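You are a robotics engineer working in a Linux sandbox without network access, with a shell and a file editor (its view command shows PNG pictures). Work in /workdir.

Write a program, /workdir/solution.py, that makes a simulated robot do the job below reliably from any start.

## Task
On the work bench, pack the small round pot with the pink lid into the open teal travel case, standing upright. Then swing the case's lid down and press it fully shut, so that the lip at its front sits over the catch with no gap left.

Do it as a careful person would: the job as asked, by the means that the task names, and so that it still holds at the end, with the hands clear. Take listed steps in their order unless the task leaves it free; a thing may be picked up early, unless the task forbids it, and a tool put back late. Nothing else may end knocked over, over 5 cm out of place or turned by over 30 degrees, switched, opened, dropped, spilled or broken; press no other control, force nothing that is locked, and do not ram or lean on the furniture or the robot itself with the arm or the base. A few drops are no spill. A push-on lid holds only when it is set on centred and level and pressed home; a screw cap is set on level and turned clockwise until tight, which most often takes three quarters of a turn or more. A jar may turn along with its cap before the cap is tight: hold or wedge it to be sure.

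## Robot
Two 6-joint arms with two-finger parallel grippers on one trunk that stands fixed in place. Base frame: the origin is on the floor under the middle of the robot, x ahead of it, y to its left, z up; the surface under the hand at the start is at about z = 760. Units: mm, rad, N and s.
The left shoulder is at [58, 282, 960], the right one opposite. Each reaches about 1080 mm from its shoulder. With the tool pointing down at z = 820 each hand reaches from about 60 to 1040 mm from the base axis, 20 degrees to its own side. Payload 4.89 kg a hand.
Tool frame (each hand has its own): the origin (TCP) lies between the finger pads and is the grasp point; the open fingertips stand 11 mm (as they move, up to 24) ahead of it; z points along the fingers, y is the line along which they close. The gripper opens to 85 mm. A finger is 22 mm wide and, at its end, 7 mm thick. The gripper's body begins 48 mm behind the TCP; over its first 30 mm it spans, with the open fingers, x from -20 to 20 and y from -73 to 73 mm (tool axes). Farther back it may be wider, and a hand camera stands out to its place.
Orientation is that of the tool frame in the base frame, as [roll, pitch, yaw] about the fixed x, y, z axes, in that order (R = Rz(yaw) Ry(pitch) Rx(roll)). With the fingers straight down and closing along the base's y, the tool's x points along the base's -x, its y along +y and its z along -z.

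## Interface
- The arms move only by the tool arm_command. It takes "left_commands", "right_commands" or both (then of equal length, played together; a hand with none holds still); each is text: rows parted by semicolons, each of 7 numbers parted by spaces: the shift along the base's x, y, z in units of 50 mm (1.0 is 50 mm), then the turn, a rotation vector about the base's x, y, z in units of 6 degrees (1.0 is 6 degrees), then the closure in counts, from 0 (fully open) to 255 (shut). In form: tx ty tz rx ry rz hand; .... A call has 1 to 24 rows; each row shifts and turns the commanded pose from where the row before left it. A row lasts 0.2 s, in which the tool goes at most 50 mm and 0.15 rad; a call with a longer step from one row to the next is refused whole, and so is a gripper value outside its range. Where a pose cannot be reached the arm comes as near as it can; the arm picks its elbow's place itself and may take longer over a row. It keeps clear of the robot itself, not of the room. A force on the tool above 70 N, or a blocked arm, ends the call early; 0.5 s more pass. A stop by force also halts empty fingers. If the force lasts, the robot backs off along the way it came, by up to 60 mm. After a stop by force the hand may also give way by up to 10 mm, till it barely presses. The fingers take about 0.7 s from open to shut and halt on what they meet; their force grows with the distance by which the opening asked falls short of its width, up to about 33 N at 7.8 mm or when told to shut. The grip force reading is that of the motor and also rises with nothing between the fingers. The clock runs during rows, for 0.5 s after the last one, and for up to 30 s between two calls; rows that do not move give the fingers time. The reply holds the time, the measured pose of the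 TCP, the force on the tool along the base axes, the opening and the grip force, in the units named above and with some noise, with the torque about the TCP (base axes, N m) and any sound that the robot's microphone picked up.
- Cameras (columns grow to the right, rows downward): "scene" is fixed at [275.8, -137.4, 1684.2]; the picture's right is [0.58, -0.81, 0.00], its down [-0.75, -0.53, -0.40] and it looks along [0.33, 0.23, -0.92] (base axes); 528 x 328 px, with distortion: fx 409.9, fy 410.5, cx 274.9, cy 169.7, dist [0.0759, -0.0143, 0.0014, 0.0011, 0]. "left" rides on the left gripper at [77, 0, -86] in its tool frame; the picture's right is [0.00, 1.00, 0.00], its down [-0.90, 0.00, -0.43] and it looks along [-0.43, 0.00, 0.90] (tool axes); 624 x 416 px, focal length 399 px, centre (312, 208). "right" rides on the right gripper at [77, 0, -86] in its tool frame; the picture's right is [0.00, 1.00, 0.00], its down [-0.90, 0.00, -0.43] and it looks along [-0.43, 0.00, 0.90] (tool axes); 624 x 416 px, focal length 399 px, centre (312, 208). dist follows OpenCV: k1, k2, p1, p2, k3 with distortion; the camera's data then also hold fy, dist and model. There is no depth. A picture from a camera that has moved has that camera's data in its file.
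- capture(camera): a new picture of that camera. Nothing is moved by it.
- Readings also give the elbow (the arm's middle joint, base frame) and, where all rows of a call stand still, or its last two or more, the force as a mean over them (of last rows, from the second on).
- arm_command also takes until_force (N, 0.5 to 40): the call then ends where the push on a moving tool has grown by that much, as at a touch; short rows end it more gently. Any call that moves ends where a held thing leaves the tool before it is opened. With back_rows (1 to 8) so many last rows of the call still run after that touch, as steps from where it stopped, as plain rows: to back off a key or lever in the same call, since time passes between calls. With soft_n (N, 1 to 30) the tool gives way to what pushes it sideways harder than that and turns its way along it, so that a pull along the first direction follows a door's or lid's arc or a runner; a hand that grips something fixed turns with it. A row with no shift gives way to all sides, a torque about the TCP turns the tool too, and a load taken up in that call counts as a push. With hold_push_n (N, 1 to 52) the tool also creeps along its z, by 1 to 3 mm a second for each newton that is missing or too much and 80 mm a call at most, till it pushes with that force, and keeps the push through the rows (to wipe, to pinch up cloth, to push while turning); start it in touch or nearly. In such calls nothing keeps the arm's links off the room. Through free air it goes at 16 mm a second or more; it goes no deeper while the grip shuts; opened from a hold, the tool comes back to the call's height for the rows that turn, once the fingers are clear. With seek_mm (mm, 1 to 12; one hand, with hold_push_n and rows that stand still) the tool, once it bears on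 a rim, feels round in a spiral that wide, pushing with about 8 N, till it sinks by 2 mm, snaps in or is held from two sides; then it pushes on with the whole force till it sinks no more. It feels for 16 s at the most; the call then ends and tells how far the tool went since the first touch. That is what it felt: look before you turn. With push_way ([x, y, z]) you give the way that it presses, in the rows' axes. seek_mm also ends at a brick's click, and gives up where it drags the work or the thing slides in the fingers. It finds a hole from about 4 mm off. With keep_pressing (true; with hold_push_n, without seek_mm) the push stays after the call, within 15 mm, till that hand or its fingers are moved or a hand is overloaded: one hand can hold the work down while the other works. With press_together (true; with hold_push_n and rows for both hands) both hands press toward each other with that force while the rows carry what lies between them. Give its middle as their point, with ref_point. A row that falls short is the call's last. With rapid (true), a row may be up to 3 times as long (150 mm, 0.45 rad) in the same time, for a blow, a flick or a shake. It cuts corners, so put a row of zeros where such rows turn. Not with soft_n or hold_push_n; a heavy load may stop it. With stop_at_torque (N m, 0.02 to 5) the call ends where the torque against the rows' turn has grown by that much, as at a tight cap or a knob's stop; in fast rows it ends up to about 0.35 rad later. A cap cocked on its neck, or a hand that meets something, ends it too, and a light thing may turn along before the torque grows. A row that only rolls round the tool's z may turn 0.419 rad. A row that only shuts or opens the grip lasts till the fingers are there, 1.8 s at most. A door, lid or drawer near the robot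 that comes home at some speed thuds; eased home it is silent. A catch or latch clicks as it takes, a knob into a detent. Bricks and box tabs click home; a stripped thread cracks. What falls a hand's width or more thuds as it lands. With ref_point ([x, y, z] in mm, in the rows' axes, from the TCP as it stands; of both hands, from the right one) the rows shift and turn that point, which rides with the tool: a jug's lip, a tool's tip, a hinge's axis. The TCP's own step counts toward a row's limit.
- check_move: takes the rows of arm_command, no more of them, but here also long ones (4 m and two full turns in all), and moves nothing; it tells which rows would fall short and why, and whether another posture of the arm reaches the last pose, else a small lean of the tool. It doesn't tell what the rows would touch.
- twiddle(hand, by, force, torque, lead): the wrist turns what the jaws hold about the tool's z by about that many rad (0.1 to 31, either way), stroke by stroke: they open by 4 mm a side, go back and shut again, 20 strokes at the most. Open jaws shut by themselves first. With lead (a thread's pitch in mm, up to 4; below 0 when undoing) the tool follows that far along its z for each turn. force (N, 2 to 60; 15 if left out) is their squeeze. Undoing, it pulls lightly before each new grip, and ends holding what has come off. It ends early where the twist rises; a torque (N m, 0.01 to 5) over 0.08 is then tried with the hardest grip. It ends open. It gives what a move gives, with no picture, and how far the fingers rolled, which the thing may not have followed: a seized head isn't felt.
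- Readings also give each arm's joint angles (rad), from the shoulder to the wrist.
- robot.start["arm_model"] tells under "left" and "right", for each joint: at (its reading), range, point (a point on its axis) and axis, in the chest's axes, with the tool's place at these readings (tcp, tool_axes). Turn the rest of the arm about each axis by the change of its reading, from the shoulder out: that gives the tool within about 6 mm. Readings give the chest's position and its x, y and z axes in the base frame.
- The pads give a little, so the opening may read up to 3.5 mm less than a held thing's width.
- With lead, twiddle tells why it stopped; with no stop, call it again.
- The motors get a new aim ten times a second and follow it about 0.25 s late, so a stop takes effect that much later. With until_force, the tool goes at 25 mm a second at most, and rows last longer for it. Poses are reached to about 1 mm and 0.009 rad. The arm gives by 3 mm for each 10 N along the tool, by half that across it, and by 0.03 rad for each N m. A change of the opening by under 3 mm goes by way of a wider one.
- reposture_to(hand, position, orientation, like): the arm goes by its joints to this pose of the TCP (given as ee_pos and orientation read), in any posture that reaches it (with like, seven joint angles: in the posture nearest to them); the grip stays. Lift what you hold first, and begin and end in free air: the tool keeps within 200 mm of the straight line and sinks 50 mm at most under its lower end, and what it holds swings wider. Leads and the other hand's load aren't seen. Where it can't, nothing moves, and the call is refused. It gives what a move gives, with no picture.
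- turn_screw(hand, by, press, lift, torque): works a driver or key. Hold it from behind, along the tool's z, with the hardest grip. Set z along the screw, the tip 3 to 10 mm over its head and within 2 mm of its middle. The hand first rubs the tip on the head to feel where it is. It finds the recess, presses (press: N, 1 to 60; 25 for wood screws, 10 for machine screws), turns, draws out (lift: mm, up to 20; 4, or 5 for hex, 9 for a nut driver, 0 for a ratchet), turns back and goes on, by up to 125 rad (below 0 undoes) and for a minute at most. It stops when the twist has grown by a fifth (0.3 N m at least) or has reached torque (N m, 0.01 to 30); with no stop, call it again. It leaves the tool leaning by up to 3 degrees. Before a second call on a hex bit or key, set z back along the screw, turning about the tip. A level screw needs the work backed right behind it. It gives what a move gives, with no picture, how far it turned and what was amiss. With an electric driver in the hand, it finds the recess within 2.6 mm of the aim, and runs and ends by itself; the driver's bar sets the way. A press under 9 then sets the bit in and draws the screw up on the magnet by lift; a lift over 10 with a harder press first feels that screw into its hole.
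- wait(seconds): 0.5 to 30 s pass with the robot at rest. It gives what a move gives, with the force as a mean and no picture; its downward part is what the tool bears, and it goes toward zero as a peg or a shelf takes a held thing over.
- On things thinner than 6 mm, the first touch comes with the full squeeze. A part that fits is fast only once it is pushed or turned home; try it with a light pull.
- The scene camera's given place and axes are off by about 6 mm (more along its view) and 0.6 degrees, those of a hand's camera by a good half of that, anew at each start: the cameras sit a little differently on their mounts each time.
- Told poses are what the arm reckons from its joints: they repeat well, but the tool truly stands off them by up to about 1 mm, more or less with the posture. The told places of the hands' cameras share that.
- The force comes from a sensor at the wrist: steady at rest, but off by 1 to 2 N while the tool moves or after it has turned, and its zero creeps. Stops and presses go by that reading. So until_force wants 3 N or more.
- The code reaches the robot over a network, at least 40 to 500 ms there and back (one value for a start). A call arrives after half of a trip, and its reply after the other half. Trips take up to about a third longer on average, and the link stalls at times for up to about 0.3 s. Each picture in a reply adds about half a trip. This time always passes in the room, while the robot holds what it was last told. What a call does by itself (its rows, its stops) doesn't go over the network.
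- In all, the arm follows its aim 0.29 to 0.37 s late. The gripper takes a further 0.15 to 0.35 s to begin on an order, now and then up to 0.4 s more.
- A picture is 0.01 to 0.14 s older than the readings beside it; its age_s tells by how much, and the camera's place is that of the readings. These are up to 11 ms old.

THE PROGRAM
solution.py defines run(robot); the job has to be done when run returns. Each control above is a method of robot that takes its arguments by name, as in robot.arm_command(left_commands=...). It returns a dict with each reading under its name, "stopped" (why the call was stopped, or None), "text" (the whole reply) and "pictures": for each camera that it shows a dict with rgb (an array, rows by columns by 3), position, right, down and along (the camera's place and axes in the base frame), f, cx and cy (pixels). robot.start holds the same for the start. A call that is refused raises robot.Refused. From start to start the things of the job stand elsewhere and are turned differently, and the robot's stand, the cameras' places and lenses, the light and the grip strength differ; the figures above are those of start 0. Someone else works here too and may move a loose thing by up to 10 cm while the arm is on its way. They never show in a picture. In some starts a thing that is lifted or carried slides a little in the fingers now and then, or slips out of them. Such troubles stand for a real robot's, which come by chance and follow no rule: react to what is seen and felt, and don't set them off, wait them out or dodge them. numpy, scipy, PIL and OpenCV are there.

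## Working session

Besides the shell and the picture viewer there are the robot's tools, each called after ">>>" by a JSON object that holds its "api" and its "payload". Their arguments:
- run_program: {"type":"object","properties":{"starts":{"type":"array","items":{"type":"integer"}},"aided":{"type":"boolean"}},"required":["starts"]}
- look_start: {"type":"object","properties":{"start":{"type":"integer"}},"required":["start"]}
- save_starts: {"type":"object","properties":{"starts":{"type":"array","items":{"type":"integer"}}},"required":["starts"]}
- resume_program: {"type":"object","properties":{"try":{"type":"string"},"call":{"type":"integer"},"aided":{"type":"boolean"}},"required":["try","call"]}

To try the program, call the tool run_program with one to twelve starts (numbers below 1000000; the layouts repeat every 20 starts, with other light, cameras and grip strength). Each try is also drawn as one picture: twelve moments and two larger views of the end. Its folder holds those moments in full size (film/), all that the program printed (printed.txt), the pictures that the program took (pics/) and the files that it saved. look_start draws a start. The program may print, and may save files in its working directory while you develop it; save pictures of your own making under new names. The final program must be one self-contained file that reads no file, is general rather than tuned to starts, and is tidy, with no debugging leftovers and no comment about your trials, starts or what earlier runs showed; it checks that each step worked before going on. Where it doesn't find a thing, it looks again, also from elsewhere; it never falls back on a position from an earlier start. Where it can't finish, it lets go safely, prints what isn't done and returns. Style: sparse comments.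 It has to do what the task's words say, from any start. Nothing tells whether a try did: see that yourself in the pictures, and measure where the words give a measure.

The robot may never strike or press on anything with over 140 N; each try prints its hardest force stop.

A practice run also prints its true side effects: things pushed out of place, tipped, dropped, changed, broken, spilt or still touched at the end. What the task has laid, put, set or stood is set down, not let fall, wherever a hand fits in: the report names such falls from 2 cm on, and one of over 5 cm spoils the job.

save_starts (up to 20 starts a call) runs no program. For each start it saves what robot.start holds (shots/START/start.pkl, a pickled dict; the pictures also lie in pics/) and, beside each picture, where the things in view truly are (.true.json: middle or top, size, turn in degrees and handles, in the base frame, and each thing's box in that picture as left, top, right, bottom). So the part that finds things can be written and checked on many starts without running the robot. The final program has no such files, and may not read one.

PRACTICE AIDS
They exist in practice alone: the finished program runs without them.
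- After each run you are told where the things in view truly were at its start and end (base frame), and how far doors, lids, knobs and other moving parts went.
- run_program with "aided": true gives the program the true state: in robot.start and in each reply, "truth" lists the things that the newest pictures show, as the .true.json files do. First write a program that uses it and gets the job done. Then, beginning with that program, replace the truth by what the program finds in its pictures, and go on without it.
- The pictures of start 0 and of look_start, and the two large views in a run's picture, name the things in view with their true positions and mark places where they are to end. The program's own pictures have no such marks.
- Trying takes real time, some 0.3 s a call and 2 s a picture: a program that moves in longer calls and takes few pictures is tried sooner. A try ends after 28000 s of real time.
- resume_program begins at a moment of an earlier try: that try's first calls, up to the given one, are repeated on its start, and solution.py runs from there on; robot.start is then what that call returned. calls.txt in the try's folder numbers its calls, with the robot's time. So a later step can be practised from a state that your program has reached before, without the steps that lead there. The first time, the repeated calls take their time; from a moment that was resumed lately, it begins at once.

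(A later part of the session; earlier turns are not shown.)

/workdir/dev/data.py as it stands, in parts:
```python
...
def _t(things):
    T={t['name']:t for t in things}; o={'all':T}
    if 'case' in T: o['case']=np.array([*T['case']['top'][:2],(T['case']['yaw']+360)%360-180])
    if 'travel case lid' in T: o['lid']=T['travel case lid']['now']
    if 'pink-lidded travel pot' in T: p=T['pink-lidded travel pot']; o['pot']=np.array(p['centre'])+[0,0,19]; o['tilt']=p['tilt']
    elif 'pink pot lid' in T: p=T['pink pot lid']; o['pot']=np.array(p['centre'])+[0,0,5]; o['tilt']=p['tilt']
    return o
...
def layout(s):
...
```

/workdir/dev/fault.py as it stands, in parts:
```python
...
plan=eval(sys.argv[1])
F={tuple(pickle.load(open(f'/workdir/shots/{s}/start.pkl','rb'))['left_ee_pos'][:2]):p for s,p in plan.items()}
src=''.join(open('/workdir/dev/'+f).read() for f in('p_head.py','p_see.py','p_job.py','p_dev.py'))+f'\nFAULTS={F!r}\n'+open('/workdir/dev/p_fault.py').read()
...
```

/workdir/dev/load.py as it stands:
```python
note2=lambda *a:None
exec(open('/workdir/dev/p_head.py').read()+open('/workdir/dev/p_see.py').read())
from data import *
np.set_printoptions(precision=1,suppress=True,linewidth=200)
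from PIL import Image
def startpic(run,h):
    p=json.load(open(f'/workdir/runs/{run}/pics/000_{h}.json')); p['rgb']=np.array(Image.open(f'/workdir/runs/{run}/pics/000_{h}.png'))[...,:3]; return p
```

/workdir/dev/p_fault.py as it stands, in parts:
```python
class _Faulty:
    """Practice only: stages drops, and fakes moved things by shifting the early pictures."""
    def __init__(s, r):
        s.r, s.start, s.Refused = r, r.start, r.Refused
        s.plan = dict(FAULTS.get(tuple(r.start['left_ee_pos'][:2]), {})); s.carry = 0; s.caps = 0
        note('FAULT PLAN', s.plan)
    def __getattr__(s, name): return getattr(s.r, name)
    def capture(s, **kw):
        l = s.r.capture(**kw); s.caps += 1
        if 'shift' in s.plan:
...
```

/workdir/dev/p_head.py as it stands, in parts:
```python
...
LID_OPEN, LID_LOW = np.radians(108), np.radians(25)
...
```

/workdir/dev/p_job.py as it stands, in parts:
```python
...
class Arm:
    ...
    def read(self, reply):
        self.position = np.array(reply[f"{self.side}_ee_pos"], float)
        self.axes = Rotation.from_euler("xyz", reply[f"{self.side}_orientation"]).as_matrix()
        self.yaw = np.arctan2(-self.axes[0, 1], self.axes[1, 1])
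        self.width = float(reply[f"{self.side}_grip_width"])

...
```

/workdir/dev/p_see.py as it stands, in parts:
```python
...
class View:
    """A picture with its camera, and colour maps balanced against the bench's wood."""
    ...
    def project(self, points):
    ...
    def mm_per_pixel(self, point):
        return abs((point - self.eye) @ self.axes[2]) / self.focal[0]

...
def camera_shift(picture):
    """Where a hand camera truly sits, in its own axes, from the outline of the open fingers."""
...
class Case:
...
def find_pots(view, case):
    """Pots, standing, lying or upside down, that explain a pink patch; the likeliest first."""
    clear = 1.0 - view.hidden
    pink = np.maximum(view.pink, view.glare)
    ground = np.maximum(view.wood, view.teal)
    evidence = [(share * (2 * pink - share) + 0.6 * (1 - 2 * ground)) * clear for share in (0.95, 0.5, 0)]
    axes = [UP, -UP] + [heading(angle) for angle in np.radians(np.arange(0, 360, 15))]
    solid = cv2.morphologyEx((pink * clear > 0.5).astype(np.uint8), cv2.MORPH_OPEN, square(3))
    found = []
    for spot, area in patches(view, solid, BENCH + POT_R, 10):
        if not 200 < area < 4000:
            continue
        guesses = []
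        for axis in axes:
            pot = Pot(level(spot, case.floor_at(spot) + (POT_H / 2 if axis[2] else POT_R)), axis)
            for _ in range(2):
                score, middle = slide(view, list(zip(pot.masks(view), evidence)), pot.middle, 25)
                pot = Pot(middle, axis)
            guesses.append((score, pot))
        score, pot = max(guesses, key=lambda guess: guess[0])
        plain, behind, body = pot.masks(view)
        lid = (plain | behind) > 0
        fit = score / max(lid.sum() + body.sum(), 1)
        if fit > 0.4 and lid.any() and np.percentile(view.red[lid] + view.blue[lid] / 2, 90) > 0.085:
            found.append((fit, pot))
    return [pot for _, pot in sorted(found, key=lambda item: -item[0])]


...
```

>>> {"api": "run_program", "payload": {"starts": [40,42,43,46,47,48], "aided": true}}

```text
start 40: the program ran to its end; ended at 189 s after 118 calls; force stops 0; side effects: pot pink tipped; picture: runs/016_start40/film.png
truly, at the start (base frame, mm): pink-lidded travel pot middle [531.0, 150.0, 777.0], turned 180.0 degrees; case top [591.0, -20.0, 764.0], turned 180.0 degrees; travel case lid middle [591.0, -107.0, 872.0], turned to 108.0 degrees (shut 0.0, open 108.0); large white pump head middle [632.0, 210.0, 992.0], slid to -0.0 (shut 0.0, open 14.0); large white pump top middle [635.0, 205.0, 869.0], turned -146.0 degrees; travel case snap lip middle [591.0, -122.0, 935.0], slid to -0.0 (shut 0.0, open 2.0); white spray button middle [620.0, 350.0, 871.0], slid to -0.0 (shut 0.0, open 5.0); clear spray cover middle [620.0, 350.0, 867.0], turned 165.0 degrees; large white-topped pump bottle middle [635.0, 205.0, 858.0], turned -146.0 degrees; white spray top middle [620.0, 350.0, 813.0], turned 165.0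 degrees; small orange pump middle [625.0, 435.0, 871.0], slid to -0.0 (shut 0.0, open 6.0); orange pump top middle [620.0, 435.0, 812.0], turned 4.0 degrees; small white-topped spray bottle middle [620.0, 350.0, 805.0], turned 165.0 degrees; pink pot lid middle [531.0, 150.0, 791.0], turned 180.0 degrees; pink spray button middle [620.0, 520.0, 871.0], slid to -0.0 (shut 0.0, open 5.0); clear spray cover middle [620.0, 520.0, 867.0], turned -170.0 degrees
truly, at the end (base frame, mm): pink-lidded travel pot middle [531.0, 259.0, 779.0], turned -180.0 degrees; case top [591.0, -20.0, 764.0], turned 180.0 degrees; travel case lid middle [591.0, -107.0, 872.0], turned to 108.0 degrees (shut 0.0, open 108.0); large white pump head middle [632.0, 210.0, 992.0], slid to -0.0 (shut 0.0, open 14.0); white spray button middle [620.0, 350.0, 871.0], slid to -0.0 (shut 0.0, open 5.0); clear spray cover middle [620.0, 350.0, 867.0], turned 165.0 degrees; small orange pump middle [625.0, 435.0, 871.0], slid to -0.0 (shut 0.0, open 6.0); large white pump top middle [635.0, 205.0, 869.0], turned -146.0 degrees; white spray top middle [620.0, 350.0, 813.0], turned 165.0 degrees; orange pump top middle [620.0, 435.0, 812.0], turned 4.0 degrees; pink spray button middle [620.0, 520.0, 871.0], slid to -0.0 (shut 0.0, open 5.0); clear spray cover middle [620.0, 520.0, 867.0], turned -170.0 degrees; pink spray top middle [620.0, 520.0, 813.0], turned -170.0 degrees; travel case snap lip middle [591.0, -122.0, 935.0], slid to -0.0 (shut 0.0, open 2.0); small white-topped spray bottle middle [620.0, 350.0, 805.0], turned 165.0 degrees; small orange-topped lotion bottle middle [620.0, 435.0, 805.0], turned 4.0 degrees
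truly, parts that move: travel case lid turns from 0 (shut) to 108 (open) degrees: 108 at the start, 108 to 108 on the way, 108 at the end; large white pump head slides from 0 (shut) to 14 (open) mm: -0 at the start, -0 to -0 on the way, -0 at the end; travel case snap lip slides from 0 (shut) to 2 (open) mm: -0 at the start, -0 to -0 on the way, -0 at the end; white spray button slides from 0 (shut) to 5 (open) mm: -0 at the start, -0 to -0 on the way, -0 at the end; small orange pump slides from 0 (shut) to 6 (open) mm: -0 at the start, -0 to -0 on the way, -0 at the end; pink spray button slides from 0 (shut) to 5 (open) mm: -0 at the start, -0 to -0 on the way, -0 at the end; blue spray button slides from 0 (shut) to 5 (open) mm: -0 at the start, -0 to -0 on the way, -0 at the end
Not done: packing the pot and shutting the case (the pot can't be found)

start 42: the program ran to its end; ended at 148 s after 106 calls; force stops 0; side effects: pot pink tipped; pot pink was dropped, not set down; picture: runs/016_start42/film.png
truly, at the start (base frame, mm): case top [499.0, -50.0, 764.0], turned -170.0 degrees; travel case lid middle [514.0, -136.0, 872.0], turned to 108.0 degrees (shut 0.0, open 108.0); large white pump head middle [632.0, 210.0, 992.0], slid to -0.0 (shut 0.0, open 14.0); travel case snap lip middle [517.0, -150.0, 935.0], slid to -0.0 (shut 0.0, open 2.0); large white pump top middle [635.0, 205.0, 869.0], turned -146.0 degrees; large white-topped pump bottle middle [635.0, 205.0, 858.0], turned -146.0 degrees; white spray button middle [620.0, 350.0, 871.0], slid to -0.0 (shut 0.0, open 5.0); clear spray cover middle [620.0, 350.0, 867.0], turned 165.0 degrees; white spray top middle [620.0, 350.0, 813.0], turned 165.0 degrees; pink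 pot lid middle [450.0, 150.0, 791.0], turned 180.0 degrees; travel case middle [499.0, -50.0, 784.0], turned -170.0 degrees; blue cleaning cloth middle [642.0, -262.0, 763.0], its own corners [[538.0, -164.0, 763.0], [542.0, -361.0, 763.0], [741.0, -357.0, 763.0], [736.0, -160.0, 764.0]], 100% lying open; small orange pump middle [625.0, 435.0, 871.0], slid to -0.0 (shut 0.0, open 6.0); small white-topped spray bottle middle [620.0, 350.0, 805.0], turned 165.0 degrees; orange pump top middle [620.0, 435.0, 812.0], turned 4.0 degrees; small orange-topped lotion bottle middle [620.0, 435.0, 805.0], turned 4.0 degrees
truly, at the end (base frame, mm): pink-lidded travel pot middle [542.0, 129.0, 779.0], turned 140.0 degrees; case top [499.0, -50.0, 764.0], turned -170.0 degrees; travel case lid middle [514.0, -136.0, 872.0], turned to 108.0 degrees (shut 0.0, open 108.0); large white pump head middle [632.0, 210.0, 992.0], slid to -0.0 (shut 0.0, open 14.0); white spray button middle [620.0, 350.0, 871.0], slid to -0.0 (shut 0.0, open 5.0); clear spray cover middle [620.0, 350.0, 867.0], turned 165.0 degrees; travel case snap lip middle [517.0, -150.0, 935.0], slid to -0.0 (shut 0.0, open 2.0); small orange pump middle [625.0, 435.0, 871.0], slid to -0.0 (shut 0.0, open 6.0); large white pump top middle [635.0, 205.0, 869.0], turned -146.0 degrees; white spray top middle [620.0, 350.0, 813.0], turned 165.0 degrees; orange pump top middle [620.0, 435.0, 812.0], turned 4.0 degrees; small white-topped spray bottle middle [620.0, 350.0, 805.0], turned 165.0 degrees; small orange-topped lotion bottle middle [620.0, 435.0, 805.0], turned 4.0 degrees; large white-topped pump bottle middle [635.0, 205.0, 858.0], turned -146.0 degrees; small pink-topped spray bottle middle [620.0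, 520.0, 805.0], turned -170.0 degrees
truly, parts that move: travel case lid turns from 0 (shut) to 108 (open) degrees: 108 at the start, 108 to 108 on the way, 108 at the end; large white pump head slides from 0 (shut) to 14 (open) mm: -0 at the start, -0 to -0 on the way, -0 at the end; travel case snap lip slides from 0 (shut) to 2 (open) mm: -0 at the start, -0 to -0 on the way, -0 at the end; white spray button slides from 0 (shut) to 5 (open) mm: -0 at the start, -0 to -0 on the way, -0 at the end; small orange pump slides from 0 (shut) to 6 (open) mm: -0 at the start, -0 to -0 on the way, -0 at the end
Not done: packing the pot and shutting the case (the pot can't be found)

start 43: the program ran to its end; ended at 263 s after 179 calls; force stops 0; side effects: pot pink was dropped, not set down; pink-lidded travel pot was let fall 6 cm into its place; picture: runs/016_start43/film.png
truly, at the start (base frame, mm): pink-lidded travel pot middle [480.0, 160.0, 777.0], turned 180.0 degrees; case top [540.0, -10.0, 764.0], turned 180.0 degrees; travel case lid middle [540.0, -97.0, 872.0], turned to 108.0 degrees (shut 0.0, open 108.0); large white pump head middle [632.0, 260.0, 992.0], slid to -0.0 (shut 0.0, open 14.0); large white pump top middle [635.0, 255.0, 869.0], turned -146.0 degrees; travel case snap lip middle [540.0, -112.0, 935.0], slid to -0.0 (shut 0.0, open 2.0); white spray button middle [620.0, 400.0, 871.0], slid to -0.0 (shut 0.0, open 5.0); clear spray cover middle [620.0, 400.0, 867.0], turned 165.0 degrees; large white-topped pump bottle middle [635.0, 255.0, 858.0], turned -146.0 degrees; white spray top middle [620.0, 400.0, 813.0], turned 165.0 degrees; small orange pump middle [626.0, 485.0, 871.0], slid to -0.0 (shut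 0.0, open 6.0); small white-topped spray bottle middle [620.0, 400.0, 805.0], turned 165.0 degrees; orange pump top middle [620.0, 485.0, 812.0], turned 4.0 degrees; small orange-topped lotion bottle middle [620.0, 485.0, 805.0], turned 4.0 degrees; pink pot lid middle [480.0, 160.0, 791.0], turned 180.0 degrees; green screw cap middle [890.0, 260.0, 930.0], turned -90.0 degrees
truly, at the end (base frame, mm): pink-lidded travel pot middle [538.0, -10.0, 781.0], turned 89.0 degrees; case top [540.0, -10.0, 764.0], turned 180.0 degrees; travel case lid middle [540.0, -97.0, 872.0], turned to 108.0 degrees (shut 0.0, open 108.0); large white pump head middle [632.0, 260.0, 992.0], slid to -0.0 (shut 0.0, open 14.0); large white pump top middle [635.0, 255.0, 869.0], turned -146.0 degrees; white spray button middle [620.0, 400.0, 871.0], slid to -0.0 (shut 0.0, open 5.0); clear spray cover middle [620.0, 400.0, 867.0], turned 165.0 degrees; white spray top middle [620.0, 400.0, 813.0], turned 165.0 degrees; travel case snap lip middle [540.0, -112.0, 935.0], slid to -0.0 (shut 0.0, open 2.0); large white-topped pump bottle middle [635.0, 255.0, 858.0], turned -146.0 degrees; small white-topped spray bottle middle [620.0, 400.0, 805.0], turned 165.0 degrees
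truly, parts that move: travel case lid turns from 0 (shut) to 108 (open) degrees: 108 at the start, 108 to 108 on the way, 108 at the end; large white pump head slides from 0 (shut) to 14 (open) mm: -0 at the start, -0 to -0 on the way, -0 at the end; travel case snap lip slides from 0 (shut) to 2 (open) mm: -0 at the start, -0 to -0 on the way, -0 at the end; white spray button slides from 0 (shut) to 5 (open) mm: -0 at the start, -0 to -0 on the way, -0 at the end; small orange pump slides from 0 (shut) to 6 (open) mm: -0 at the start, -0 to -0 on the way, -0 at the end; pink spray button slides from 0 (shut) to 5 (open) mm: -0 at the start, -0 to -0 on the way, -0 at the end
Not done: packing the pot and shutting the case (it won't stand in the case)

start 46: the program ran to its end; ended at 251 s after 157 calls; force stops 0; side effects: none; picture: runs/016_start46/film.png
truly, at the start (base frame, mm): case top [342.0, -93.0, 764.0], turned 172.0 degrees; travel case lid middle [331.0, -179.0, 872.0], turned to 108.0 degrees (shut 0.0, open 108.0); large white pump head middle [631.0, 160.0, 992.0], slid to -0.0 (shut 0.0, open 14.0); large white pump top middle [635.0, 155.0, 869.0], turned -146.0 degrees; large white-topped pump bottle middle [635.0, 155.0, 858.0], turned -146.0 degrees; white spray button middle [620.0, 300.0, 871.0], slid to -0.0 (shut 0.0, open 5.0); clear spray cover middle [620.0, 300.0, 867.0], turned 165.0 degrees; white spray top middle [620.0, 300.0, 813.0], turned 165.0 degrees; blue cleaning cloth middle [643.0, -312.0, 763.0], its own corners [[538.0, -214.0, 763.0], [542.0, -411.0, 763.0], [741.0, -407.0, 763.0], [736.0, -210.0, 764.0]], 100% lying open; travel case snap lip middle [329.0, -193.0, 935.0], slid to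 -0.0 (shut 0.0, open 2.0); small orange pump middle [625.0, 385.0, 871.0], slid to -0.0 (shut 0.0, open 6.0); small white-topped spray bottle middle [620.0, 300.0, 805.0], turned 165.0 degrees; orange pump top middle [620.0, 385.0, 812.0], turned 4.0 degrees; pink pot lid middle [295.0, 100.0, 791.0], turned 180.0 degrees; small orange-topped lotion bottle middle [620.0, 385.0, 805.0], turned 4.0 degrees; small funnel middle [760.0, 280.0, 783.0], turned -180.0 degrees
truly, at the end (base frame, mm): pink-lidded travel pot middle [342.0, -96.0, 781.0], turned -79.0 degrees; case top [342.0, -93.0, 764.0], turned 173.0 degrees; travel case lid middle [342.0, -91.0, 810.0], turned to -0.0 degrees (shut 0.0, open 108.0); small orange pump middle [625.0, 385.0, 871.0], slid to -0.0 (shut 0.0, open 6.0); large white pump head middle [631.0, 160.0, 992.0], slid to -0.0 (shut 0.0, open 14.0); white spray button middle [620.0, 300.0, 871.0], slid to -0.0 (shut 0.0, open 5.0); orange pump top middle [620.0, 385.0, 812.0], turned 4.0 degrees; white spray top middle [620.0, 300.0, 813.0], turned 165.0 degrees; pink spray top middle [620.0, 470.0, 813.0], turned -170.0 degrees; large white pump top middle [635.0, 155.0, 869.0], turned -146.0 degrees; white pot lid middle [565.0, 470.0, 791.0], turned 180.0 degrees; small orange-topped lotion bottle middle [620.0, 385.0, 805.0], turned 4.0 degrees; small white-topped spray bottle middle [620.0, 300.0, 805.0], turned 165.0 degrees; small pink-topped spray bottle middle [620.0, 470.0, 805.0], turned -170.0 degrees; large white-topped pump bottle middle [635.0, 155.0, 858.0], turned -146.0 degrees; blue cleaning cloth middle [643.0, -312.0, 763.0], its own corners [[538.0, -214.0, 763.0], [542.0, -411.0, 763.0], [741.0, -407.0, 763.0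], [736.0, -210.0, 764.0]], 100% lying open
truly, parts that move: travel case lid turns from 0 (shut) to 108 (open) degrees: 108 at the start, -0 to 108 on the way, -0 at the end; large white pump head slides from 0 (shut) to 14 (open) mm: -0 at the start, -0 to -0 on the way, -0 at the end; white spray button slides from 0 (shut) to 5 (open) mm: -0 at the start, -0 to -0 on the way, -0 at the end; travel case snap lip slides from 0 (shut) to 2 (open) mm: -0 at the start, -0 to 0.3 on the way, 0 at the end; small orange pump slides from 0 (shut) to 6 (open) mm: -0 at the start, -0 to -0 on the way, -0 at the end; pink spray button slides from 0 (shut) to 5 (open) mm: -0 at the start, -0 to -0 on the way, -0 at the end; blue spray button slides from 0 (shut) to 5 (open) mm: -0 at the start, -0 to -0 on the way, -0 at the end

start 47: the program ran to its end; ended at 151 s after 79 calls; force stops 0; side effects: none; picture: runs/016_start47/film.png
truly, at the start (base frame, mm): pink-lidded travel pot middle [480.0, 190.0, 777.0], turned 180.0 degrees; case top [540.0, 20.0, 764.0], turned 180.0 degrees; travel case lid middle [540.0, -67.0, 872.0], turned to 108.0 degrees (shut 0.0, open 108.0); large white pump head middle [632.0, 210.0, 992.0], slid to -0.0 (shut 0.0, open 14.0); travel case snap lip middle [540.0, -82.0, 935.0], slid to -0.0 (shut 0.0, open 2.0); large white pump top middle [635.0, 205.0, 869.0], turned -146.0 degrees; white spray button middle [620.0, 350.0, 871.0], slid to -0.0 (shut 0.0, open 5.0); clear spray cover middle [620.0, 350.0, 867.0], turned 165.0 degrees; large white-topped pump bottle middle [635.0, 205.0, 858.0], turned -146.0 degrees; white spray top middle [620.0, 350.0, 813.0], turned 165.0 degrees; small orange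 pump middle [625.0, 435.0, 871.0], slid to -0.0 (shut 0.0, open 6.0); pink pot lid middle [480.0, 190.0, 791.0], turned 180.0 degrees; orange pump top middle [620.0, 435.0, 812.0], turned 4.0 degrees; small white-topped spray bottle middle [620.0, 350.0, 805.0], turned 165.0 degrees; pink spray button middle [620.0, 520.0, 871.0], slid to -0.0 (shut 0.0, open 5.0); clear spray cover middle [620.0, 520.0, 867.0], turned -170.0 degrees
truly, at the end (base frame, mm): pink-lidded travel pot middle [538.0, 17.0, 781.0], turned 90.0 degrees; case top [540.0, 20.0, 764.0], turned -180.0 degrees; travel case lid middle [540.0, 21.0, 810.0], turned to -0.0 degrees (shut 0.0, open 108.0); large white pump head middle [632.0, 210.0, 992.0], slid to -0.0 (shut 0.0, open 14.0); white spray button middle [620.0, 350.0, 871.0], slid to -0.0 (shut 0.0, open 5.0); clear spray cover middle [620.0, 350.0, 867.0], turned 165.0 degrees; small orange pump middle [625.0, 435.0, 871.0], slid to -0.0 (shut 0.0, open 6.0); large white pump top middle [635.0, 205.0, 869.0], turned -146.0 degrees; white spray top middle [620.0, 350.0, 813.0], turned 165.0 degrees; orange pump top middle [620.0, 435.0, 812.0], turned 4.0 degrees; pink spray button middle [620.0, 520.0, 871.0], slid to -0.0 (shut 0.0, open 5.0); clear spray cover middle [620.0, 520.0, 867.0], turned -170.0 degrees; pink spray top middle [620.0, 520.0, 813.0], turned -170.0 degrees; small white-topped spray bottle middle [620.0, 350.0, 805.0], turned 165.0 degrees; small orange-topped lotion bottle middle [620.0, 435.0, 805.0], turned 4.0 degrees; large white-topped pump bottle middle [635.0, 205.0, 858.0], turned -146.0 degrees
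truly, parts that move: travel case lid turns from 0 (shut) to 108 (open) degrees: 108 at the start, -0 to 108 on the way, -0 at the end; large white pump head slides from 0 (shut) to 14 (open) mm: -0 at the start, -0 to -0 on the way, -0 at the end; travel case snap lip slides from 0 (shut) to 2 (open) mm: -0 at the start, -0 to 0.3 on the way, 0 at the end; white spray button slides from 0 (shut) to 5 (open) mm: -0 at the start, -0 to -0 on the way, -0 at the end; small orange pump slides from 0 (shut) to 6 (open) mm: -0 at the start, -0 to -0 on the way, -0 at the end; pink spray button slides from 0 (shut) to 5 (open) mm: -0 at the start, -0 to -0 on the way, -0 at the end

start 48: the program ran to its end; ended at 146 s after 87 calls; force stops 0; side effects: none; picture: runs/016_start48/film.png
truly, at the start (base frame, mm): pink-lidded travel pot middle [435.0, 150.0, 777.0], turned 180.0 degrees; case top [495.0, -20.0, 764.0], turned 180.0 degrees; travel case lid middle [495.0, -107.0, 872.0], turned to 108.0 degrees (shut 0.0, open 108.0); large white pump head middle [632.0, 210.0, 992.0], slid to -0.0 (shut 0.0, open 14.0); large white pump top middle [635.0, 205.0, 869.0], turned -146.0 degrees; travel case snap lip middle [495.0, -122.0, 935.0], slid to -0.0 (shut 0.0, open 2.0); white spray button middle [620.0, 350.0, 871.0], slid to -0.0 (shut 0.0, open 5.0); clear spray cover middle [620.0, 350.0, 867.0], turned 165.0 degrees; white spray top middle [620.0, 350.0, 813.0], turned 165.0 degrees; large white-topped pump bottle middle [635.0, 205.0, 858.0], turned -146.0 degrees; small orange pump middle [625.0, 435.0, 871.0], slid to -0.0 (shut 0.0, open 6.0); orange pump top middle [620.0, 435.0, 812.0], turned 4.0 degrees; small white-topped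 spray bottle middle [620.0, 350.0, 805.0], turned 165.0 degrees; pink spray button middle [620.0, 520.0, 871.0], slid to -0.0 (shut 0.0, open 5.0); clear spray cover middle [620.0, 520.0, 867.0], turned -170.0 degrees; small orange-topped lotion bottle middle [620.0, 435.0, 805.0], turned 4.0 degrees
truly, at the end (base frame, mm): pink-lidded travel pot middle [494.0, -26.0, 781.0], turned 132.0 degrees; travel case lid middle [495.0, -19.0, 810.0], turned to -0.0 degrees (shut 0.0, open 108.0); large white pump head middle [632.0, 210.0, 992.0], slid to -0.0 (shut 0.0, open 14.0); white spray button middle [620.0, 350.0, 871.0], slid to -0.0 (shut 0.0, open 5.0); clear spray cover middle [620.0, 350.0, 867.0], turned 165.0 degrees; small orange pump middle [625.0, 435.0, 871.0], slid to -0.0 (shut 0.0, open 6.0); large white pump top middle [635.0, 205.0, 869.0], turned -146.0 degrees; white spray top middle [620.0, 350.0, 813.0], turned 165.0 degrees; orange pump top middle [620.0, 435.0, 812.0], turned 4.0 degrees; pink spray button middle [620.0, 520.0, 871.0], slid to -0.0 (shut 0.0, open 5.0); clear spray cover middle [620.0, 520.0, 867.0], turned -170.0 degrees; pink spray top middle [620.0, 520.0, 813.0], turned -170.0 degrees; small white-topped spray bottle middle [620.0, 350.0, 805.0], turned 165.0 degrees; small orange-topped lotion bottle middle [620.0, 435.0, 805.0], turned 4.0 degrees; large white-topped pump bottle middle [635.0, 205.0, 858.0], turned -146.0 degrees; small pink-topped spray bottle middle [620.0, 520.0, 805.0], turned -170.0 degrees
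truly, parts that move: travel case lid turns from 0 (shut) to 108 (open) degrees: 108 at the start, -0 to 108 on the way, -0 at the end; large white pump head slides from 0 (shut) to 14 (open) mm: -0 at the start, -0 to -0 on the way, -0 at the end; travel case snap lip slides from 0 (shut) to 2 (open) mm: -0 at the start, -0 to 0.4 on the way, 0 at the end; white spray button slides from 0 (shut) to 5 (open) mm: -0 at the start, -0 to -0 on the way, -0 at the end; small orange pump slides from 0 (shut) to 6 (open) mm: -0 at the start, -0 to -0 on the way, -0 at the end; pink spray button slides from 0 (shut) to 5 (open) mm: -0 at the start, -0 to -0 on the way, -0 at the end
```

```bash
cd /workdir/runs; cut -c1-170 016_start40/log.txt | sed -n '22,200p' | grep -v 'capture' | sed 's/ case \[.*//' | head -120
```

```text
15 [23.1] l [531.8, 150.5, 856.5] F[-0.2, 0.8, 0.3] w66.4
16 [26.8] l [530.3, 150.5, 788.2] F[0.6, -0.5, -0.1] w66.4 uf5
      # pot 788.20 (([531.6, 150.2, 778.0], [0.0, 0.0, 1.0]))
18 [30.0] l [530.3, 150.5, 788.4] F[0.3, -0.8, 0.2] w44.0
19 [31.4] l [530.3, 150.5, 788.4] F[0.2, -0.8, -0.1] w44.0
      # STAGED DROP 1 5 5
20 [33.4] l [530.2, 149.3, 855.8] F[0.3, -0.3, -0.9] w44.0 | pot [531.0, 149.0, 844.0] 0
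21 [35.6] l [530.1, 149.3, 855.7] F[0.5, -0.7, -0.8] w55.6 | pot [531.0, 259.0, 779.0] 180
22 [37.6] l [530.1, 149.3, 855.7] F[0.0, -0.4, -0.9] w0.0
23 [39.0] l [530.1, 149.3, 855.7] F[0.4, -0.5, -0.9] w0.0
24 [41.0] l [530.1, 149.3, 855.7] F[0.2, 0.0, -0.5] w58.3
25 [43.1] l [529.6, 150.1, 1080.4] F[0.0, -0.1, -0.4] w58.3
26 [44.7] l [529.7, 150.0, 1080.1] F[0.1, -0.6, -0.4] w85.3
27 [47.3] l [420.1, 379.4, 1130.2] F[0.4, -1.0, 0.0] w85.3
28 [48.7] r [591.0, -285.0, 1171.2] F[-0.3, -2.0, -3.9] w85.3
      #
31 [52.7] l [512.1, 582.5, 1128.1] F[0.0, -0.5, -0.7] w85.3
      # pot 1128.10 (([636.3, 513.7, 782.0], [1.0, 0.0, 0.0]))
33 [55.8] l [615.5, 513.0, 1152.1] F[-0.1, -1.0, -1.0] w85.3
      # pot 1152.10 ()
35 [59.7] l [410.7, 263.0, 1126.0] F[0.0, -0.1, -0.5] w85.3
      # pot 1126.00 (([532.9, 259.3, 778.0], [-0.0, -0.0, -1.0]))
37 [62.5] l [511.3, 259.4, 1147.4] F[-0.1, -1.0, -0.6] w85.3
      # pot 1147.40 (([527.4, 259.8, 778.0], [0.0, 0.0, 1.0]))
39 [65.2] l [397.7, 259.7, 1125.5] F[0.1, -0.9, -0.2] w85.3
      # pot 1125.50 (([532.5, 259.5, 778.0], [-0.0, -0.0, -1.0]))
41 [68.1] l [511.6, 259.7, 1148.0] F[0.4, -0.8, -0.2] w85.3
      # pot 1148.00 (([527.3, 259.6, 778.0], [0.0, 0.0, 1.0]))
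43 [71.5] l [373.0, 100.0, 1143.1] F[-0.3, -0.1, 0.1] w85.3
45 [74.3] l [403.4, 259.6, 1129.3] F[0.2, -0.6, -0.1] w85.3
      # pot 1129.30 (([532.7, 259.2, 778.0], [-0.0, -0.0, -1.0]))
47 [77.0] l [511.8, 259.1, 1148.0] F[-0.4, -0.8, -0.5] w85.3
      # pot 1148.00 (([527.4, 259.6, 778.0], [0.0, 0.0, 1.0]))
49 [79.8] l [398.1, 259.4, 1125.0] F[0.3, -0.3, 0.2] w85.3
      # pot 1125.00 (([532.5, 259.2, 778.0], [-0.0, -0.0, -1.0]))
51 [82.4] l [511.4, 259.9, 1148.1] F[-0.1, -0.5, -0.3] w85.3
      # pot 1148.10 (([527.2, 259.5, 778.0], [0.0, 0.0, 1.0]))
53 [86.4] l [232.7, 99.6, 1143.8] F[0.1, -0.4, -0.4] w85.3
55 [89.5] l [402.5, 257.3, 1129.8] F[-0.4, -1.0, 0.3] w85.3
      # pot 1129.80 (([532.8, 260.2, 778.0], [-0.0, -0.0, -1.0]))
57 [92.2] l [512.1, 260.4, 1147.8] F[-0.6, -0.8, -0.4] w85.3
      # pot 1147.80 (([528.0, 259.4, 778.0], [0.0, 0.0, 1.0]))
59 [95.0] l [398.5, 259.3, 1125.1] F[0.4, -0.8, -0.4] w85.3
      # pot 1125.10 (([532.7, 259.5, 778.0], [-0.0, -0.0, -1.0]))
61 [97.6] l [511.6, 259.5, 1148.0] F[-0.2, -0.6, -0.5] w85.3
      # pot 1148.00 (([528.4, 259.5, 778.0], [0.0, 0.0, 1.0]))
63 [102.0] l [373.3, -99.5, 1143.3] F[0.7, -0.6, -0.6] w85.3
65 [105.9] l [404.1, 260.1, 1129.1] F[0.0, -0.4, -0.3] w85.3
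      # pot 1129.10 (([532.8, 259.4, 778.0], [-0.0, -0.0, -1.0]))
67 [108.5] l [512.2, 259.8, 1147.6] F[0.1, -0.9, -0.9] w85.3
      # pot 1147.60 (([528.6, 259.6, 778.0], [0.0, 0.0, 1.0]))
69 [111.3] l [399.0, 259.7, 1126.3] F[0.1, -0.1, 0.1] w85.3
      # pot 1126.30 (([532.7, 259.4, 778.0], [-0.0, -0.0, -1.0]))
71 [113.9] l [511.8, 258.8, 1148.1] F[-0.4, -0.4, -0.5] w85.3
      # pot 1148.10 (([528.2, 259.8, 778.0], [0.0, 0.0, 1.0]))
73 [118.6] l [233.3, -99.1, 1143.3] F[0.4, -0.1, -0.2] w85.3
75 [122.5] l [404.1, 259.5, 1129.4] F[0.4, -0.3, -0.1] w85.3
      # pot 1129.40 (([532.8, 259.5, 778.0], [-0.0, -0.0, -1.0]))
77 [125.1] l [511.8, 259.9, 1147.4] F[0.1, -0.2, -0.2] w85.3
      # pot 1147.40 (([528.5, 259.6, 778.0], [0.0, 0.0, 1.0]))
79 [127.8] l [399.6, 258.9, 1125.4] F[0.9, -0.5, -0.3] w85.3
      # pot 1125.40 (([532.7, 259.5, 778.0], [-0.0, -0.0, -1.0]))
81 [130.5] l [510.9, 259.7, 1147.8] F[0.3, -0.6, -0.5] w85.3
      # pot 1147.80 (([527.3, 259.3, 778.0], [0.0, 0.0, 1.0]))
83 [134.0] l [573.2, -0.1, 1144.5] F[0.3, -0.1, -0.5] w85.3
85 [137.5] l [403.4, 263.2, 1124.8] F[0.6, -0.5, 0.3] w85.3
      # pot 1124.80 (([532.5, 259.6, 778.0], [-0.0, -0.0, -1.0]))
87 [140.2] l [511.4, 260.0, 1147.6] F[0.4, -0.8, -0.3] w85.3
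      # pot 1147.60 (([527.3, 259.8, 778.0], [0.0, 0.0, 1.0]))
89 [143.3] l [397.8, 259.4, 1126.2] F[0.5, -0.5, 0.1] w85.3
      # pot 1126.20 (([532.3, 259.6, 778.0], [-0.0, -0.0, -1.0]))
91 [146.0] l [511.3, 260.1, 1147.7] F[0.3, -0.4, -0.8] w85.3
      # pot 1147.70 (([527.3, 259.6, 778.0], [0.0, 0.0, 1.0]))
93 [149.1] l [373.2, 319.3, 1143.6] F[-0.1, -0.1, 0.3] w85.3
95 [151.4] l [402.9, 259.0, 1125.3] F[0.6, -0.5, -0.4] w85.3
      # pot 1125.30 (([532.7, 259.6, 778.0], [-0.0, -0.0, -1.0]))
97 [154.1] l [511.6, 260.4, 1147.6] F[-0.6, -0.4, -0.8] w85.3
      # pot 1147.60 (([527.2, 259.4, 778.0], [0.0, 0.0, 1.0]))
99 [157.2] l [398.0, 258.9, 1126.3] F[0.6, -0.8, -0.1] w85.3
      # pot 1126.30 (([532.6, 259.2, 778.0], [-0.0, -0.0, -1.0]))
101 [159.9] l [511.4, 259.5, 1147.1] F[-0.2, -0.5, -0.9] w85.3
      # pot 1147.10 (([528.4, 259.5, 778.0], [0.0, 0.0, 1.0]))
103 [163.0] l [419.8, 379.1, 1130.6] F[0.2, -0.5, 0.1] w85.3
105 [166.4] l [512.3, 582.7, 1129.1] F[-0.3, 0.1, -0.1] w85.3
      # pot 1129.10 (([636.0, 514.2, 782.0], [1.0, 0.0, 0.0]))
107 [169.8] l [614.9, 514.1, 1151.4] F[-0.1, 0.2, -0.6] w85.3
      # pot 1151.40 ()
109 [174.0] l [410.6, 263.0, 1125.6] F[0.8, 0.2, -0.1] w85.3
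      # pot 1125.60 (([532.8, 259.5, 778.0], [-0.0, -0.0, -1.0]))
111 [176.7] l [511.6, 259.1, 1147.9] F[0.1, -0.5, -0.1] w85.3
      # pot 1147.90 (([527.4, 259.4, 778.0], [0.0, 0.0, 1.0]))
113 [179.4] l [398.3, 259.6, 1126.0] F[0.3, -0.1, 0.3] w85.3
      # pot 1126.00 (([532.8, 259.4, 778.0], [-0.0, -0.0, -1.0]))
115 [182.1] l [511.4, 259.4, 1147.6] F[-0.1, -0.5, -0.2] w85.3
      # pot 1147.60 (([527.3, 259.6, 778.0], [0.0, 0.0, 1.0]))
117 [185.0] l [419.5, 379.3, 1130.9] F[0.3, -0.2, 0.2] w85.3
118 [189.0] r [419.6, -400.3, 1130.9] F[-0.6, 0.5, -0.1] w85.3
```

```bash
cd /workdir/runs; cut -c1-170 016_start42/log.txt | sed -n '26,200p' | grep -v 'capture' | sed 's/ case \[.*//' | head -60; echo; cut -c1-170 016_start43/log.txt | sed -n '30,200p' | grep -v 'capture' | sed 's/ case \[.*//' | head -50
```

```text
18 [27.7] l [449.6, 149.1, 787.9] F[0.1, 0.0, 0.3] w44.1 | pot [450.0, 149.0, 777.0] 0
19 [28.9] l [449.6, 149.1, 787.9] F[0.1, 0.0, 0.1] w44.1
20 [30.8] l [449.3, 150.3, 855.9] F[0.2, -0.2, -0.1] w44.1 | pot [450.0, 150.0, 845.0] 0
21 [32.0] l [449.3, 150.2, 855.8] F[0.1, 0.1, 0.1] w44.1
      # stayed? [498.77, -44.94, 0.18, 1.91]
      # carry (0, 1, 20, 2, 3, 22, 4, 5, 24, 8, 9, 28, 16, 17, 36)
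      # STAGED DROP 2 9 9
23 [35.4] l [473.6, 51.3, 856.3] F[0.9, 0.2, -0.8] w44.1 | pot [474.0, 51.0, 845.0] 0
24 [36.9] l [473.7, 51.4, 856.3] F[1.4, -0.3, -1.0] w55.5 | pot [542.0, 129.0, 779.0] 180
25 [38.8] l [473.7, 51.4, 856.3] F[1.8, -0.1, -0.8] w0.0
26 [40.0] l [473.7, 51.4, 856.3] F[1.5, 0.2, -0.7] w0.0
27 [41.2] l [473.7, 51.4, 856.3] F[1.4, 0.0, -0.9] w0.0
28 [42.9] l [473.7, 51.4, 856.3] F[1.2, 0.1, -0.8] w57.4
29 [44.9] l [473.3, 51.8, 1080.2] F[0.3, 0.0, -0.8] w57.4
30 [46.6] l [473.4, 51.7, 1079.9] F[0.9, 0.3, -0.3] w85.1
31 [49.4] l [420.6, 380.3, 1130.3] F[0.3, 0.1, -0.2] w85.1
32 [50.7] r [498.7, -313.7, 1170.3] F[3.2, 2.2, -1.2] w85.1
      #
35 [54.2] l [404.4, 130.1, 1124.8] F[-0.2, 0.2, 0.1] w85.1
      # pot 1124.80 (([544.5, 129.7, 778.0], [-0.0, -0.0, -1.0]))
37 [56.5] l [523.6, 130.0, 1148.4] F[-0.1, -0.4, -0.2] w85.1
      # pot 1148.40 (([539.6, 130.2, 778.0], [0.0, 0.0, 1.0]))
39 [58.7] l [410.2, 130.1, 1125.4] F[0.4, -0.2, 0.1] w85.1
      # pot 1125.40 (([545.5, 130.8, 778.0], [-0.0, -0.0, -1.0]))
41 [61.2] l [525.0, 131.1, 1147.7] F[-0.6, -0.1, -0.1] w85.1
      # pot 1147.70 (([539.9, 130.3, 778.0], [0.0, 0.0, 1.0]))
43 [63.6] l [373.1, 100.2, 1143.9] F[0.8, -0.1, 0.2] w85.1
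45 [65.6] l [413.9, 131.7, 1128.9] F[0.2, 0.1, 0.3] w85.1
      # pot 1128.90 (([544.5, 129.8, 778.0], [-0.0, -0.0, -1.0]))
47 [68.2] l [523.0, 129.6, 1147.5] F[0.1, -0.4, 0.3] w85.1
      # pot 1147.50 (([540.0, 131.5, 778.0], [0.0, 0.0, 1.0]))
49 [70.4] l [411.0, 131.2, 1126.7] F[0.4, 0.3, 0.0] w85.1
      # pot 1126.70 (([544.3, 129.7, 778.0], [-0.0, -0.0, -1.0]))
51 [72.7] l [523.1, 129.8, 1146.9] F[0.4, -0.1, 0.3] w85.1
      # pot 1146.90 (([539.8, 130.0, 778.0], [0.0, 0.0, 1.0]))
53 [75.9] l [233.4, 100.2, 1144.6] F[0.4, 0.4, 0.3] w85.1
55 [78.5] l [415.0, 132.6, 1128.6] F[0.1, 0.2, 0.1] w85.1
      # pot 1128.60 (([544.4, 130.0, 778.0], [-0.0, -0.0, -1.0]))
57 [80.7] l [522.4, 129.9, 1147.9] F[-0.1, -0.5, 0.3] w85.1
      # pot 1147.90 (([539.6, 130.1, 778.0], [0.0, 0.0, 1.0]))
59 [82.9] l [410.3, 130.7, 1125.7] F[0.4, 0.3, -0.1] w85.1
      # pot 1125.70 (([544.1, 129.7, 778.0], [-0.0, -0.0, -1.0]))
61 [85.3] l [522.8, 129.5, 1147.7] F[-0.3, -0.8, -0.3] w85.1
      # pot 1147.70 (([539.5, 131.1, 778.0], [0.0, 0.0, 1.0]))
63 [88.3] l [372.2, -100.5, 1144.2] F[0.6, 0.2, 0.4] w85.1
65 [91.2] l [414.6, 131.6, 1129.2] F[-0.5, 0.2, -0.6] w85.1
      # pot 1129.20 (([544.9, 130.2, 778.0], [-0.0, -0.0, -1.0]))
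67 [93.5] l [524.7, 130.2, 1147.7] F[-0.4, -0.5, 0.1] w85.1
      # pot 1147.70 (([539.7, 130.1, 778.0], [0.0, 0.0, 1.0]))
69 [95.7] l [409.6, 129.3, 1125.3] F[0.3, -0.2, 0.2] w85.1
      # pot 1125.30 (([545.2, 130.8, 778.0], [-0.0, -0.0, -1.0]))
71 [98.0] l [524.2, 131.5, 1147.5] F[0.3, -0.4, 0.2] w85.1
      # pot 1147.50 (([539.8, 130.4, 778.0], [0.0, 0.0, 1.0]))
73 [101.5] l [232.6, -101.2, 1144.3] F[0.7, 0.4, -0.4] w85.1
75 [104.8] l [573.3, 0.2, 1143.6] F[0.7, 0.4, -0.2] w85.1
77 [107.8] l [413.7, 130.6, 1124.7] F[0.7, 0.0, -0.3] w85.1
      # pot 1124.70 (([544.2, 130.9, 778.0], [-0.0, -0.0, -1.0]))
79 [110.1] l [523.1, 131.7, 1147.5] F[0.7, 0.1, -0.4] w85.1
      # pot 1147.50 (([539.8, 130.4, 778.0], [0.0, 0.0, 1.0]))
81 [112.3] l [410.2, 129.6, 1125.7] F[0.8, 0.0, -0.3] w85.1

      # stayed? [538.72, -9.3, -0.01, 1.9]
      # carry (0, 1, 20, 2, 3, 22, 4, 5, 24, 8, 9, 28, 16, 17, 36)
23 [32.3] l [508.8, 75.1, 855.8] F[-0.6, 0.1, -2.6] w44.1 | pot [509.0, 75.0, 845.0] 1
      # stayed? [539.14, -10.53, -0.01, 1.88]
      # STAGED DROP 3 10 10
25 [35.4] l [538.7, -10.2, 855.9] F[-0.9, 0.4, -4.0] w44.1 | pot [539.0, -10.0, 845.0] 0
26 [36.8] l [538.7, -10.2, 856.0] F[-0.8, 0.2, -3.8] w55.6 | pot [538.0, -10.0, 781.0] 0
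27 [38.5] l [538.7, -10.2, 856.0] F[-0.9, 0.0, -4.0] w0.0
28 [39.6] l [538.7, -10.2, 856.0] F[-0.8, 0.4, -3.8] w0.0
29 [40.7] l [538.7, -10.2, 856.0] F[-0.8, 0.4, -3.6] w0.0
30 [42.5] l [538.7, -10.2, 856.0] F[-0.8, 0.2, -3.8] w57.5
31 [44.5] l [538.7, -10.2, 1079.5] F[-0.7, 0.1, -4.3] w57.5
32 [46.1] l [538.8, -10.2, 1079.7] F[-0.6, 0.0, -4.2] w85.3
33 [49.8] l [419.9, 380.3, 1129.9] F[0.2, 0.3, -0.3] w85.3
34 [51.0] r [539.5, -277.1, 1170.7] F[2.1, 1.0, 0.6] w85.3
      #
37 [54.8] l [407.1, -19.0, 1129.1] F[-0.2, 0.4, 0.0] w85.3
      # pot 1129.10 (([537.5, -9.8, 782.0], [0.0, 0.0, 1.0]))
39 [56.7] l [516.1, -9.0, 1152.3] F[-0.8, -0.1, 0.4] w85.3
      # pot 1152.30 (([538.7, -10.8, 782.0], [0.0, 0.0, 1.0]))
      # grasp (1.57, -0.79, 0) (21, 8, 0, 0, 0, 0, 0, 0, 0, 8, 21, 30, 21, 8, 20, 55, 82, 88, 81, 54, 20)
41 [59.8] l [538.4, -11.4, 1080.1] F[-0.9, -0.1, -2.0] w85.3
42 [61.4] l [539.0, -10.7, 950.2] F[-1.0, 0.1, -1.7] w85.3
      # pot 950.20 (([538.6, -10.6, 782.0], [0.0, 0.0, 1.0]))
44 [63.1] l [538.4, -10.4, 856.4] F[-0.6, -0.1, -2.0] w85.3
      # pot 856.40 (([538.3, -9.9, 782.0], [0.0, 0.0, 1.0]))
46 [64.9] l [538.4, -10.3, 856.3] F[-0.5, -0.1, -2.0] w66.4
47 [68.2] l [538.9, -10.6, 792.0] F[0.1, 0.2, 0.5] w66.4 uf5
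      # pot 792.00 ()
49 [71.0] l [538.3, -10.2, 1080.0] F[-0.1, 0.2, -0.7] w66.4
50 [72.4] l [538.3, -10.3, 1080.2] F[-0.1, 0.4, -0.5] w85.3
51 [75.5] l [419.4, 379.9, 1129.2] F[0.5, -0.1, 1.7] w85.3
52 [76.7] r [539.1, -276.7, 1169.9] F[2.4, 1.1, 0.2] w85.3
      #
55 [80.5] l [407.5, -18.9, 1129.5] F[0.5, 0.9, 1.6] w85.3
      # pot 1129.50 (([537.4, -9.9, 782.0], [0.0, 0.0, 1.0]))
57 [82.4] l [516.1, -9.5, 1151.8] F[-0.4, 0.0, 2.6] w85.3
      # pot 1151.80 (([538.7, -10.7, 782.0], [0.0, 0.0, 1.0]))
      # grasp (1.57, -0.79, 0) (20, 8, 0, 0, 0, 0, 0, 0, 0, 8, 21, 24, 20, 8, 19, 53, 80, 88, 79, 52, 18)
59 [85.4] l [538.7, -11.1, 1080.0] F[-0.1, 0.1, 0.2] w85.3
60 [87.0] l [538.7, -10.7, 949.8] F[-0.3, 0.3, -0.1] w85.3
      # pot 949.80 (([538.9, -10.6, 782.0], [0.0, 0.0, 1.0]))
62 [88.7] l [539.5, -10.9, 856.2] F[-0.2, -0.1, 0.1] w85.3
      # pot 856.20 (([538.2, -10.0, 782.0], [0.0, 0.0, 1.0]))
64 [90.4] l [539.3, -10.8, 856.1] F[-0.2, -0.3, 0.3] w66.4
65 [93.7] l [537.9, -10.2, 792.1] F[0.2, 0.5, -0.1] w66.4 uf5
      # pot 792.10 ()
67 [96.6] l [537.6, -9.8, 1079.6] F[0.0, 0.3, -0.8] w66.4
68 [97.9] l [537.7, -9.9, 1079.6] F[0.1, 0.4, -0.5] w85.3
69 [101.1] l [419.9, 379.4, 1130.5] F[0.5, 0.1, 1.6] w85.3
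```

```bash
cd /workdir; cat > dev/crops.py <<'E'
from load import *
import sys
# usage: crops.py out run:idx,idx ... ; crops about the true pot
ims=[]
for a in sys.argv[1:]:
    run,idx=a.split(':')
    for i in idx.split(','):
        f=glob.glob(f'/workdir/runs/{run}/v{int(i):03d}_*.pkl')[0]; d=pickle.load(open(f,'rb')); p=d['pic']; v=View(p); t=_t(d['truth'] or []) if False else None
        T={x['name']:x for x in d['truth'] or []}; x=T.get('pink-lidded travel pot') or T.get('pink pot lid')
        if x is None: im=np.asarray(p['rgb'],np.uint8)
        else:
            m=np.array(x['centre'],float); u=v.project(m).astype(int); r=int(55/v.mm_per_pixel(m))
            im=cv2.copyMakeBorder(np.asarray(p['rgb'],np.uint8),600,600,600,600,0)[u[1]+600-r:u[1]+600+r,u[0]+600-r:u[0]+600+r]
        im=cv2.resize(im[...,::-1],(250,250),interpolation=cv2.INTER_CUBIC).copy(); cv2.putText(im,f'{run[-2:]} {i} {f.split("_")[-1][:5]} t{x and x["tilt"]}',(3,14),0,0.45,(255,255,255),1); ims.append(im)
while len(ims)%4: ims.append(ims[0]*0)
cv2.imwrite('/workdir/dev/m.png',np.vstack([np.hstack(ims[i:i+4]) for i in range(0,len(ims),4)]))
E
cd dev; python3 crops.py 016_start40:36,38,44,30 016_start42:36,38,44,34 016_start43:38,40,45,48 016_start40:7,9,14,17
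```

```text
(no output)
```

View /workdir/dev/m.png

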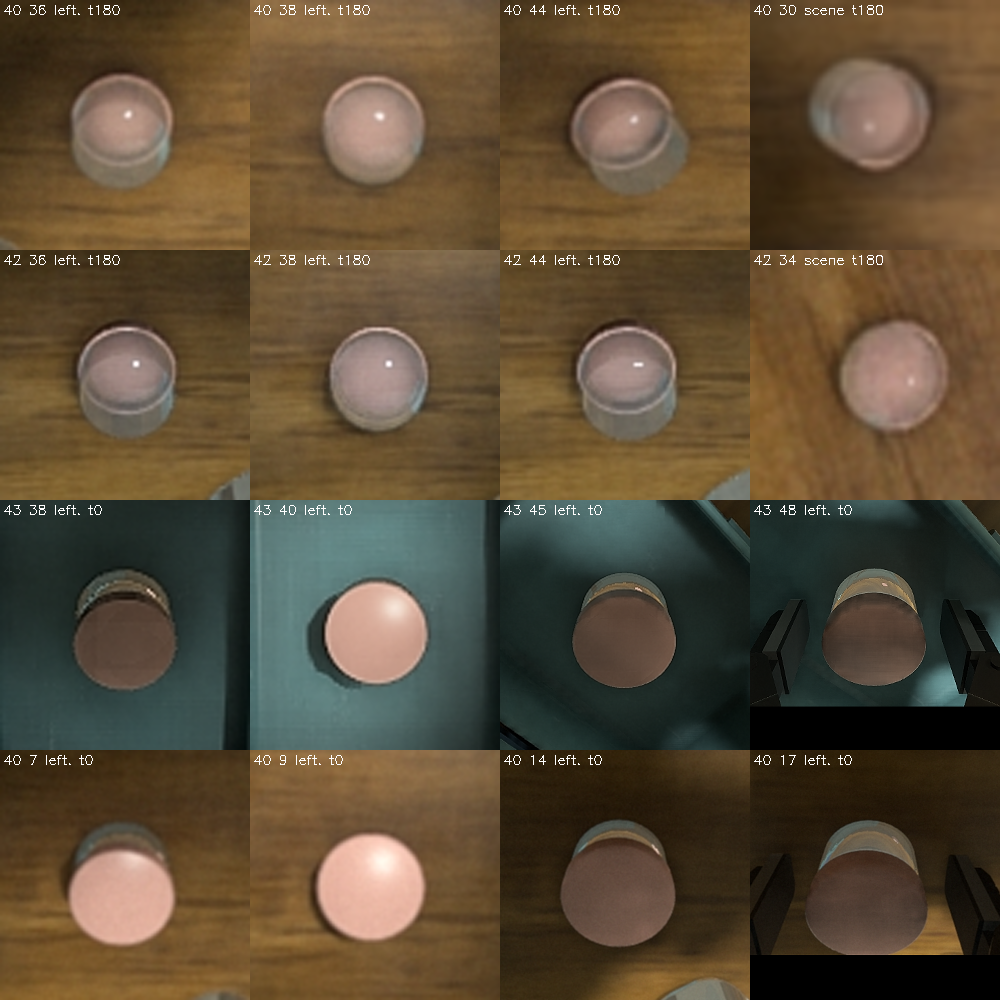

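```bash
cd /workdir/dev; ls ../runs/016_start43/pics | head -5; cat > t_dbg.py <<'E'
from load import *
import sys
run,i=sys.argv[1],int(sys.argv[2]); s=int(run.split('start')[1])
f=glob.glob(f'/workdir/runs/{run}/v{i:03d}_*.pkl')[0]; d=pickle.load(open(f,'rb')); h=f.split('_')[-1][:-4]
st=pickle.load(open(f'/workdir/shots/{s}/start.pkl','rb'))
v=View(d['pic']) if h=='scene' else View(d['pic'],camera_shift(st['pictures'][h]),d['rest'][h+'_grip_width'])
T=layout(s); case=Case(*T['case'][:2],np.radians(T['case'][2]),LID_OPEN)
src=open('/workdir/dev/p_see.py').read().replace("        if fit > 0.4 and","        print(spot,area,pot.middle,pot.axis,fit,lid.any() and np.percentile(view.red[lid] + view.blue[lid] / 2, 90))\n        if fit > 0.4 and").replace("        if not 200 < area","        print('patch',spot,area)\n        if not 200 < area")
exec(src); find_pots(v,case)
g=lambda m:np.dstack([(m*255).astype(np.uint8)]*3)
cv2.imwrite('m.png',cv2.resize(np.vstack([np.hstack([v.rgb.clip(0,255).astype(np.uint8)[...,::-1],g(v.pink)]),np.hstack([g(v.teal),g(np.maximum(v.wood,v.hidden*.4))])]),None,fx=.75,fy=.75))
E
python3 t_dbg.py 016_start43 48
```

```text
000_left.json
000_left.png
000_right.json
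000_right.png
000_scene.json
patch [540.7  -9.  782. ] 443.5061100747503
[540.7  -9.  782. ] 443.5061100747503 [533.1  -3.9 786. ] [ 0.7 -0.7  0. ] 0.2155623144838113 0.17799105
patch [534.9 -24.5 782. ] 5.480690329930788
patch [547.5 -19.9 782. ] 4.5922835674388445
patch [539.2 -26.1 782. ] 2.8170784417529084
patch [559.8  -2.4 782. ] 2.7720925916819468
patch [562.  -14.9 782. ] 2.622508204699216
patch [568.8 -16.1 782. ] 2.5986747302006923
patch [568.5 -19.  782. ] 2.3905986251893983
patch [526.1 -10.7 782. ] 1.5129878183306593
patch [566.7 -10.9 782. ] 1.7155740917227906
```

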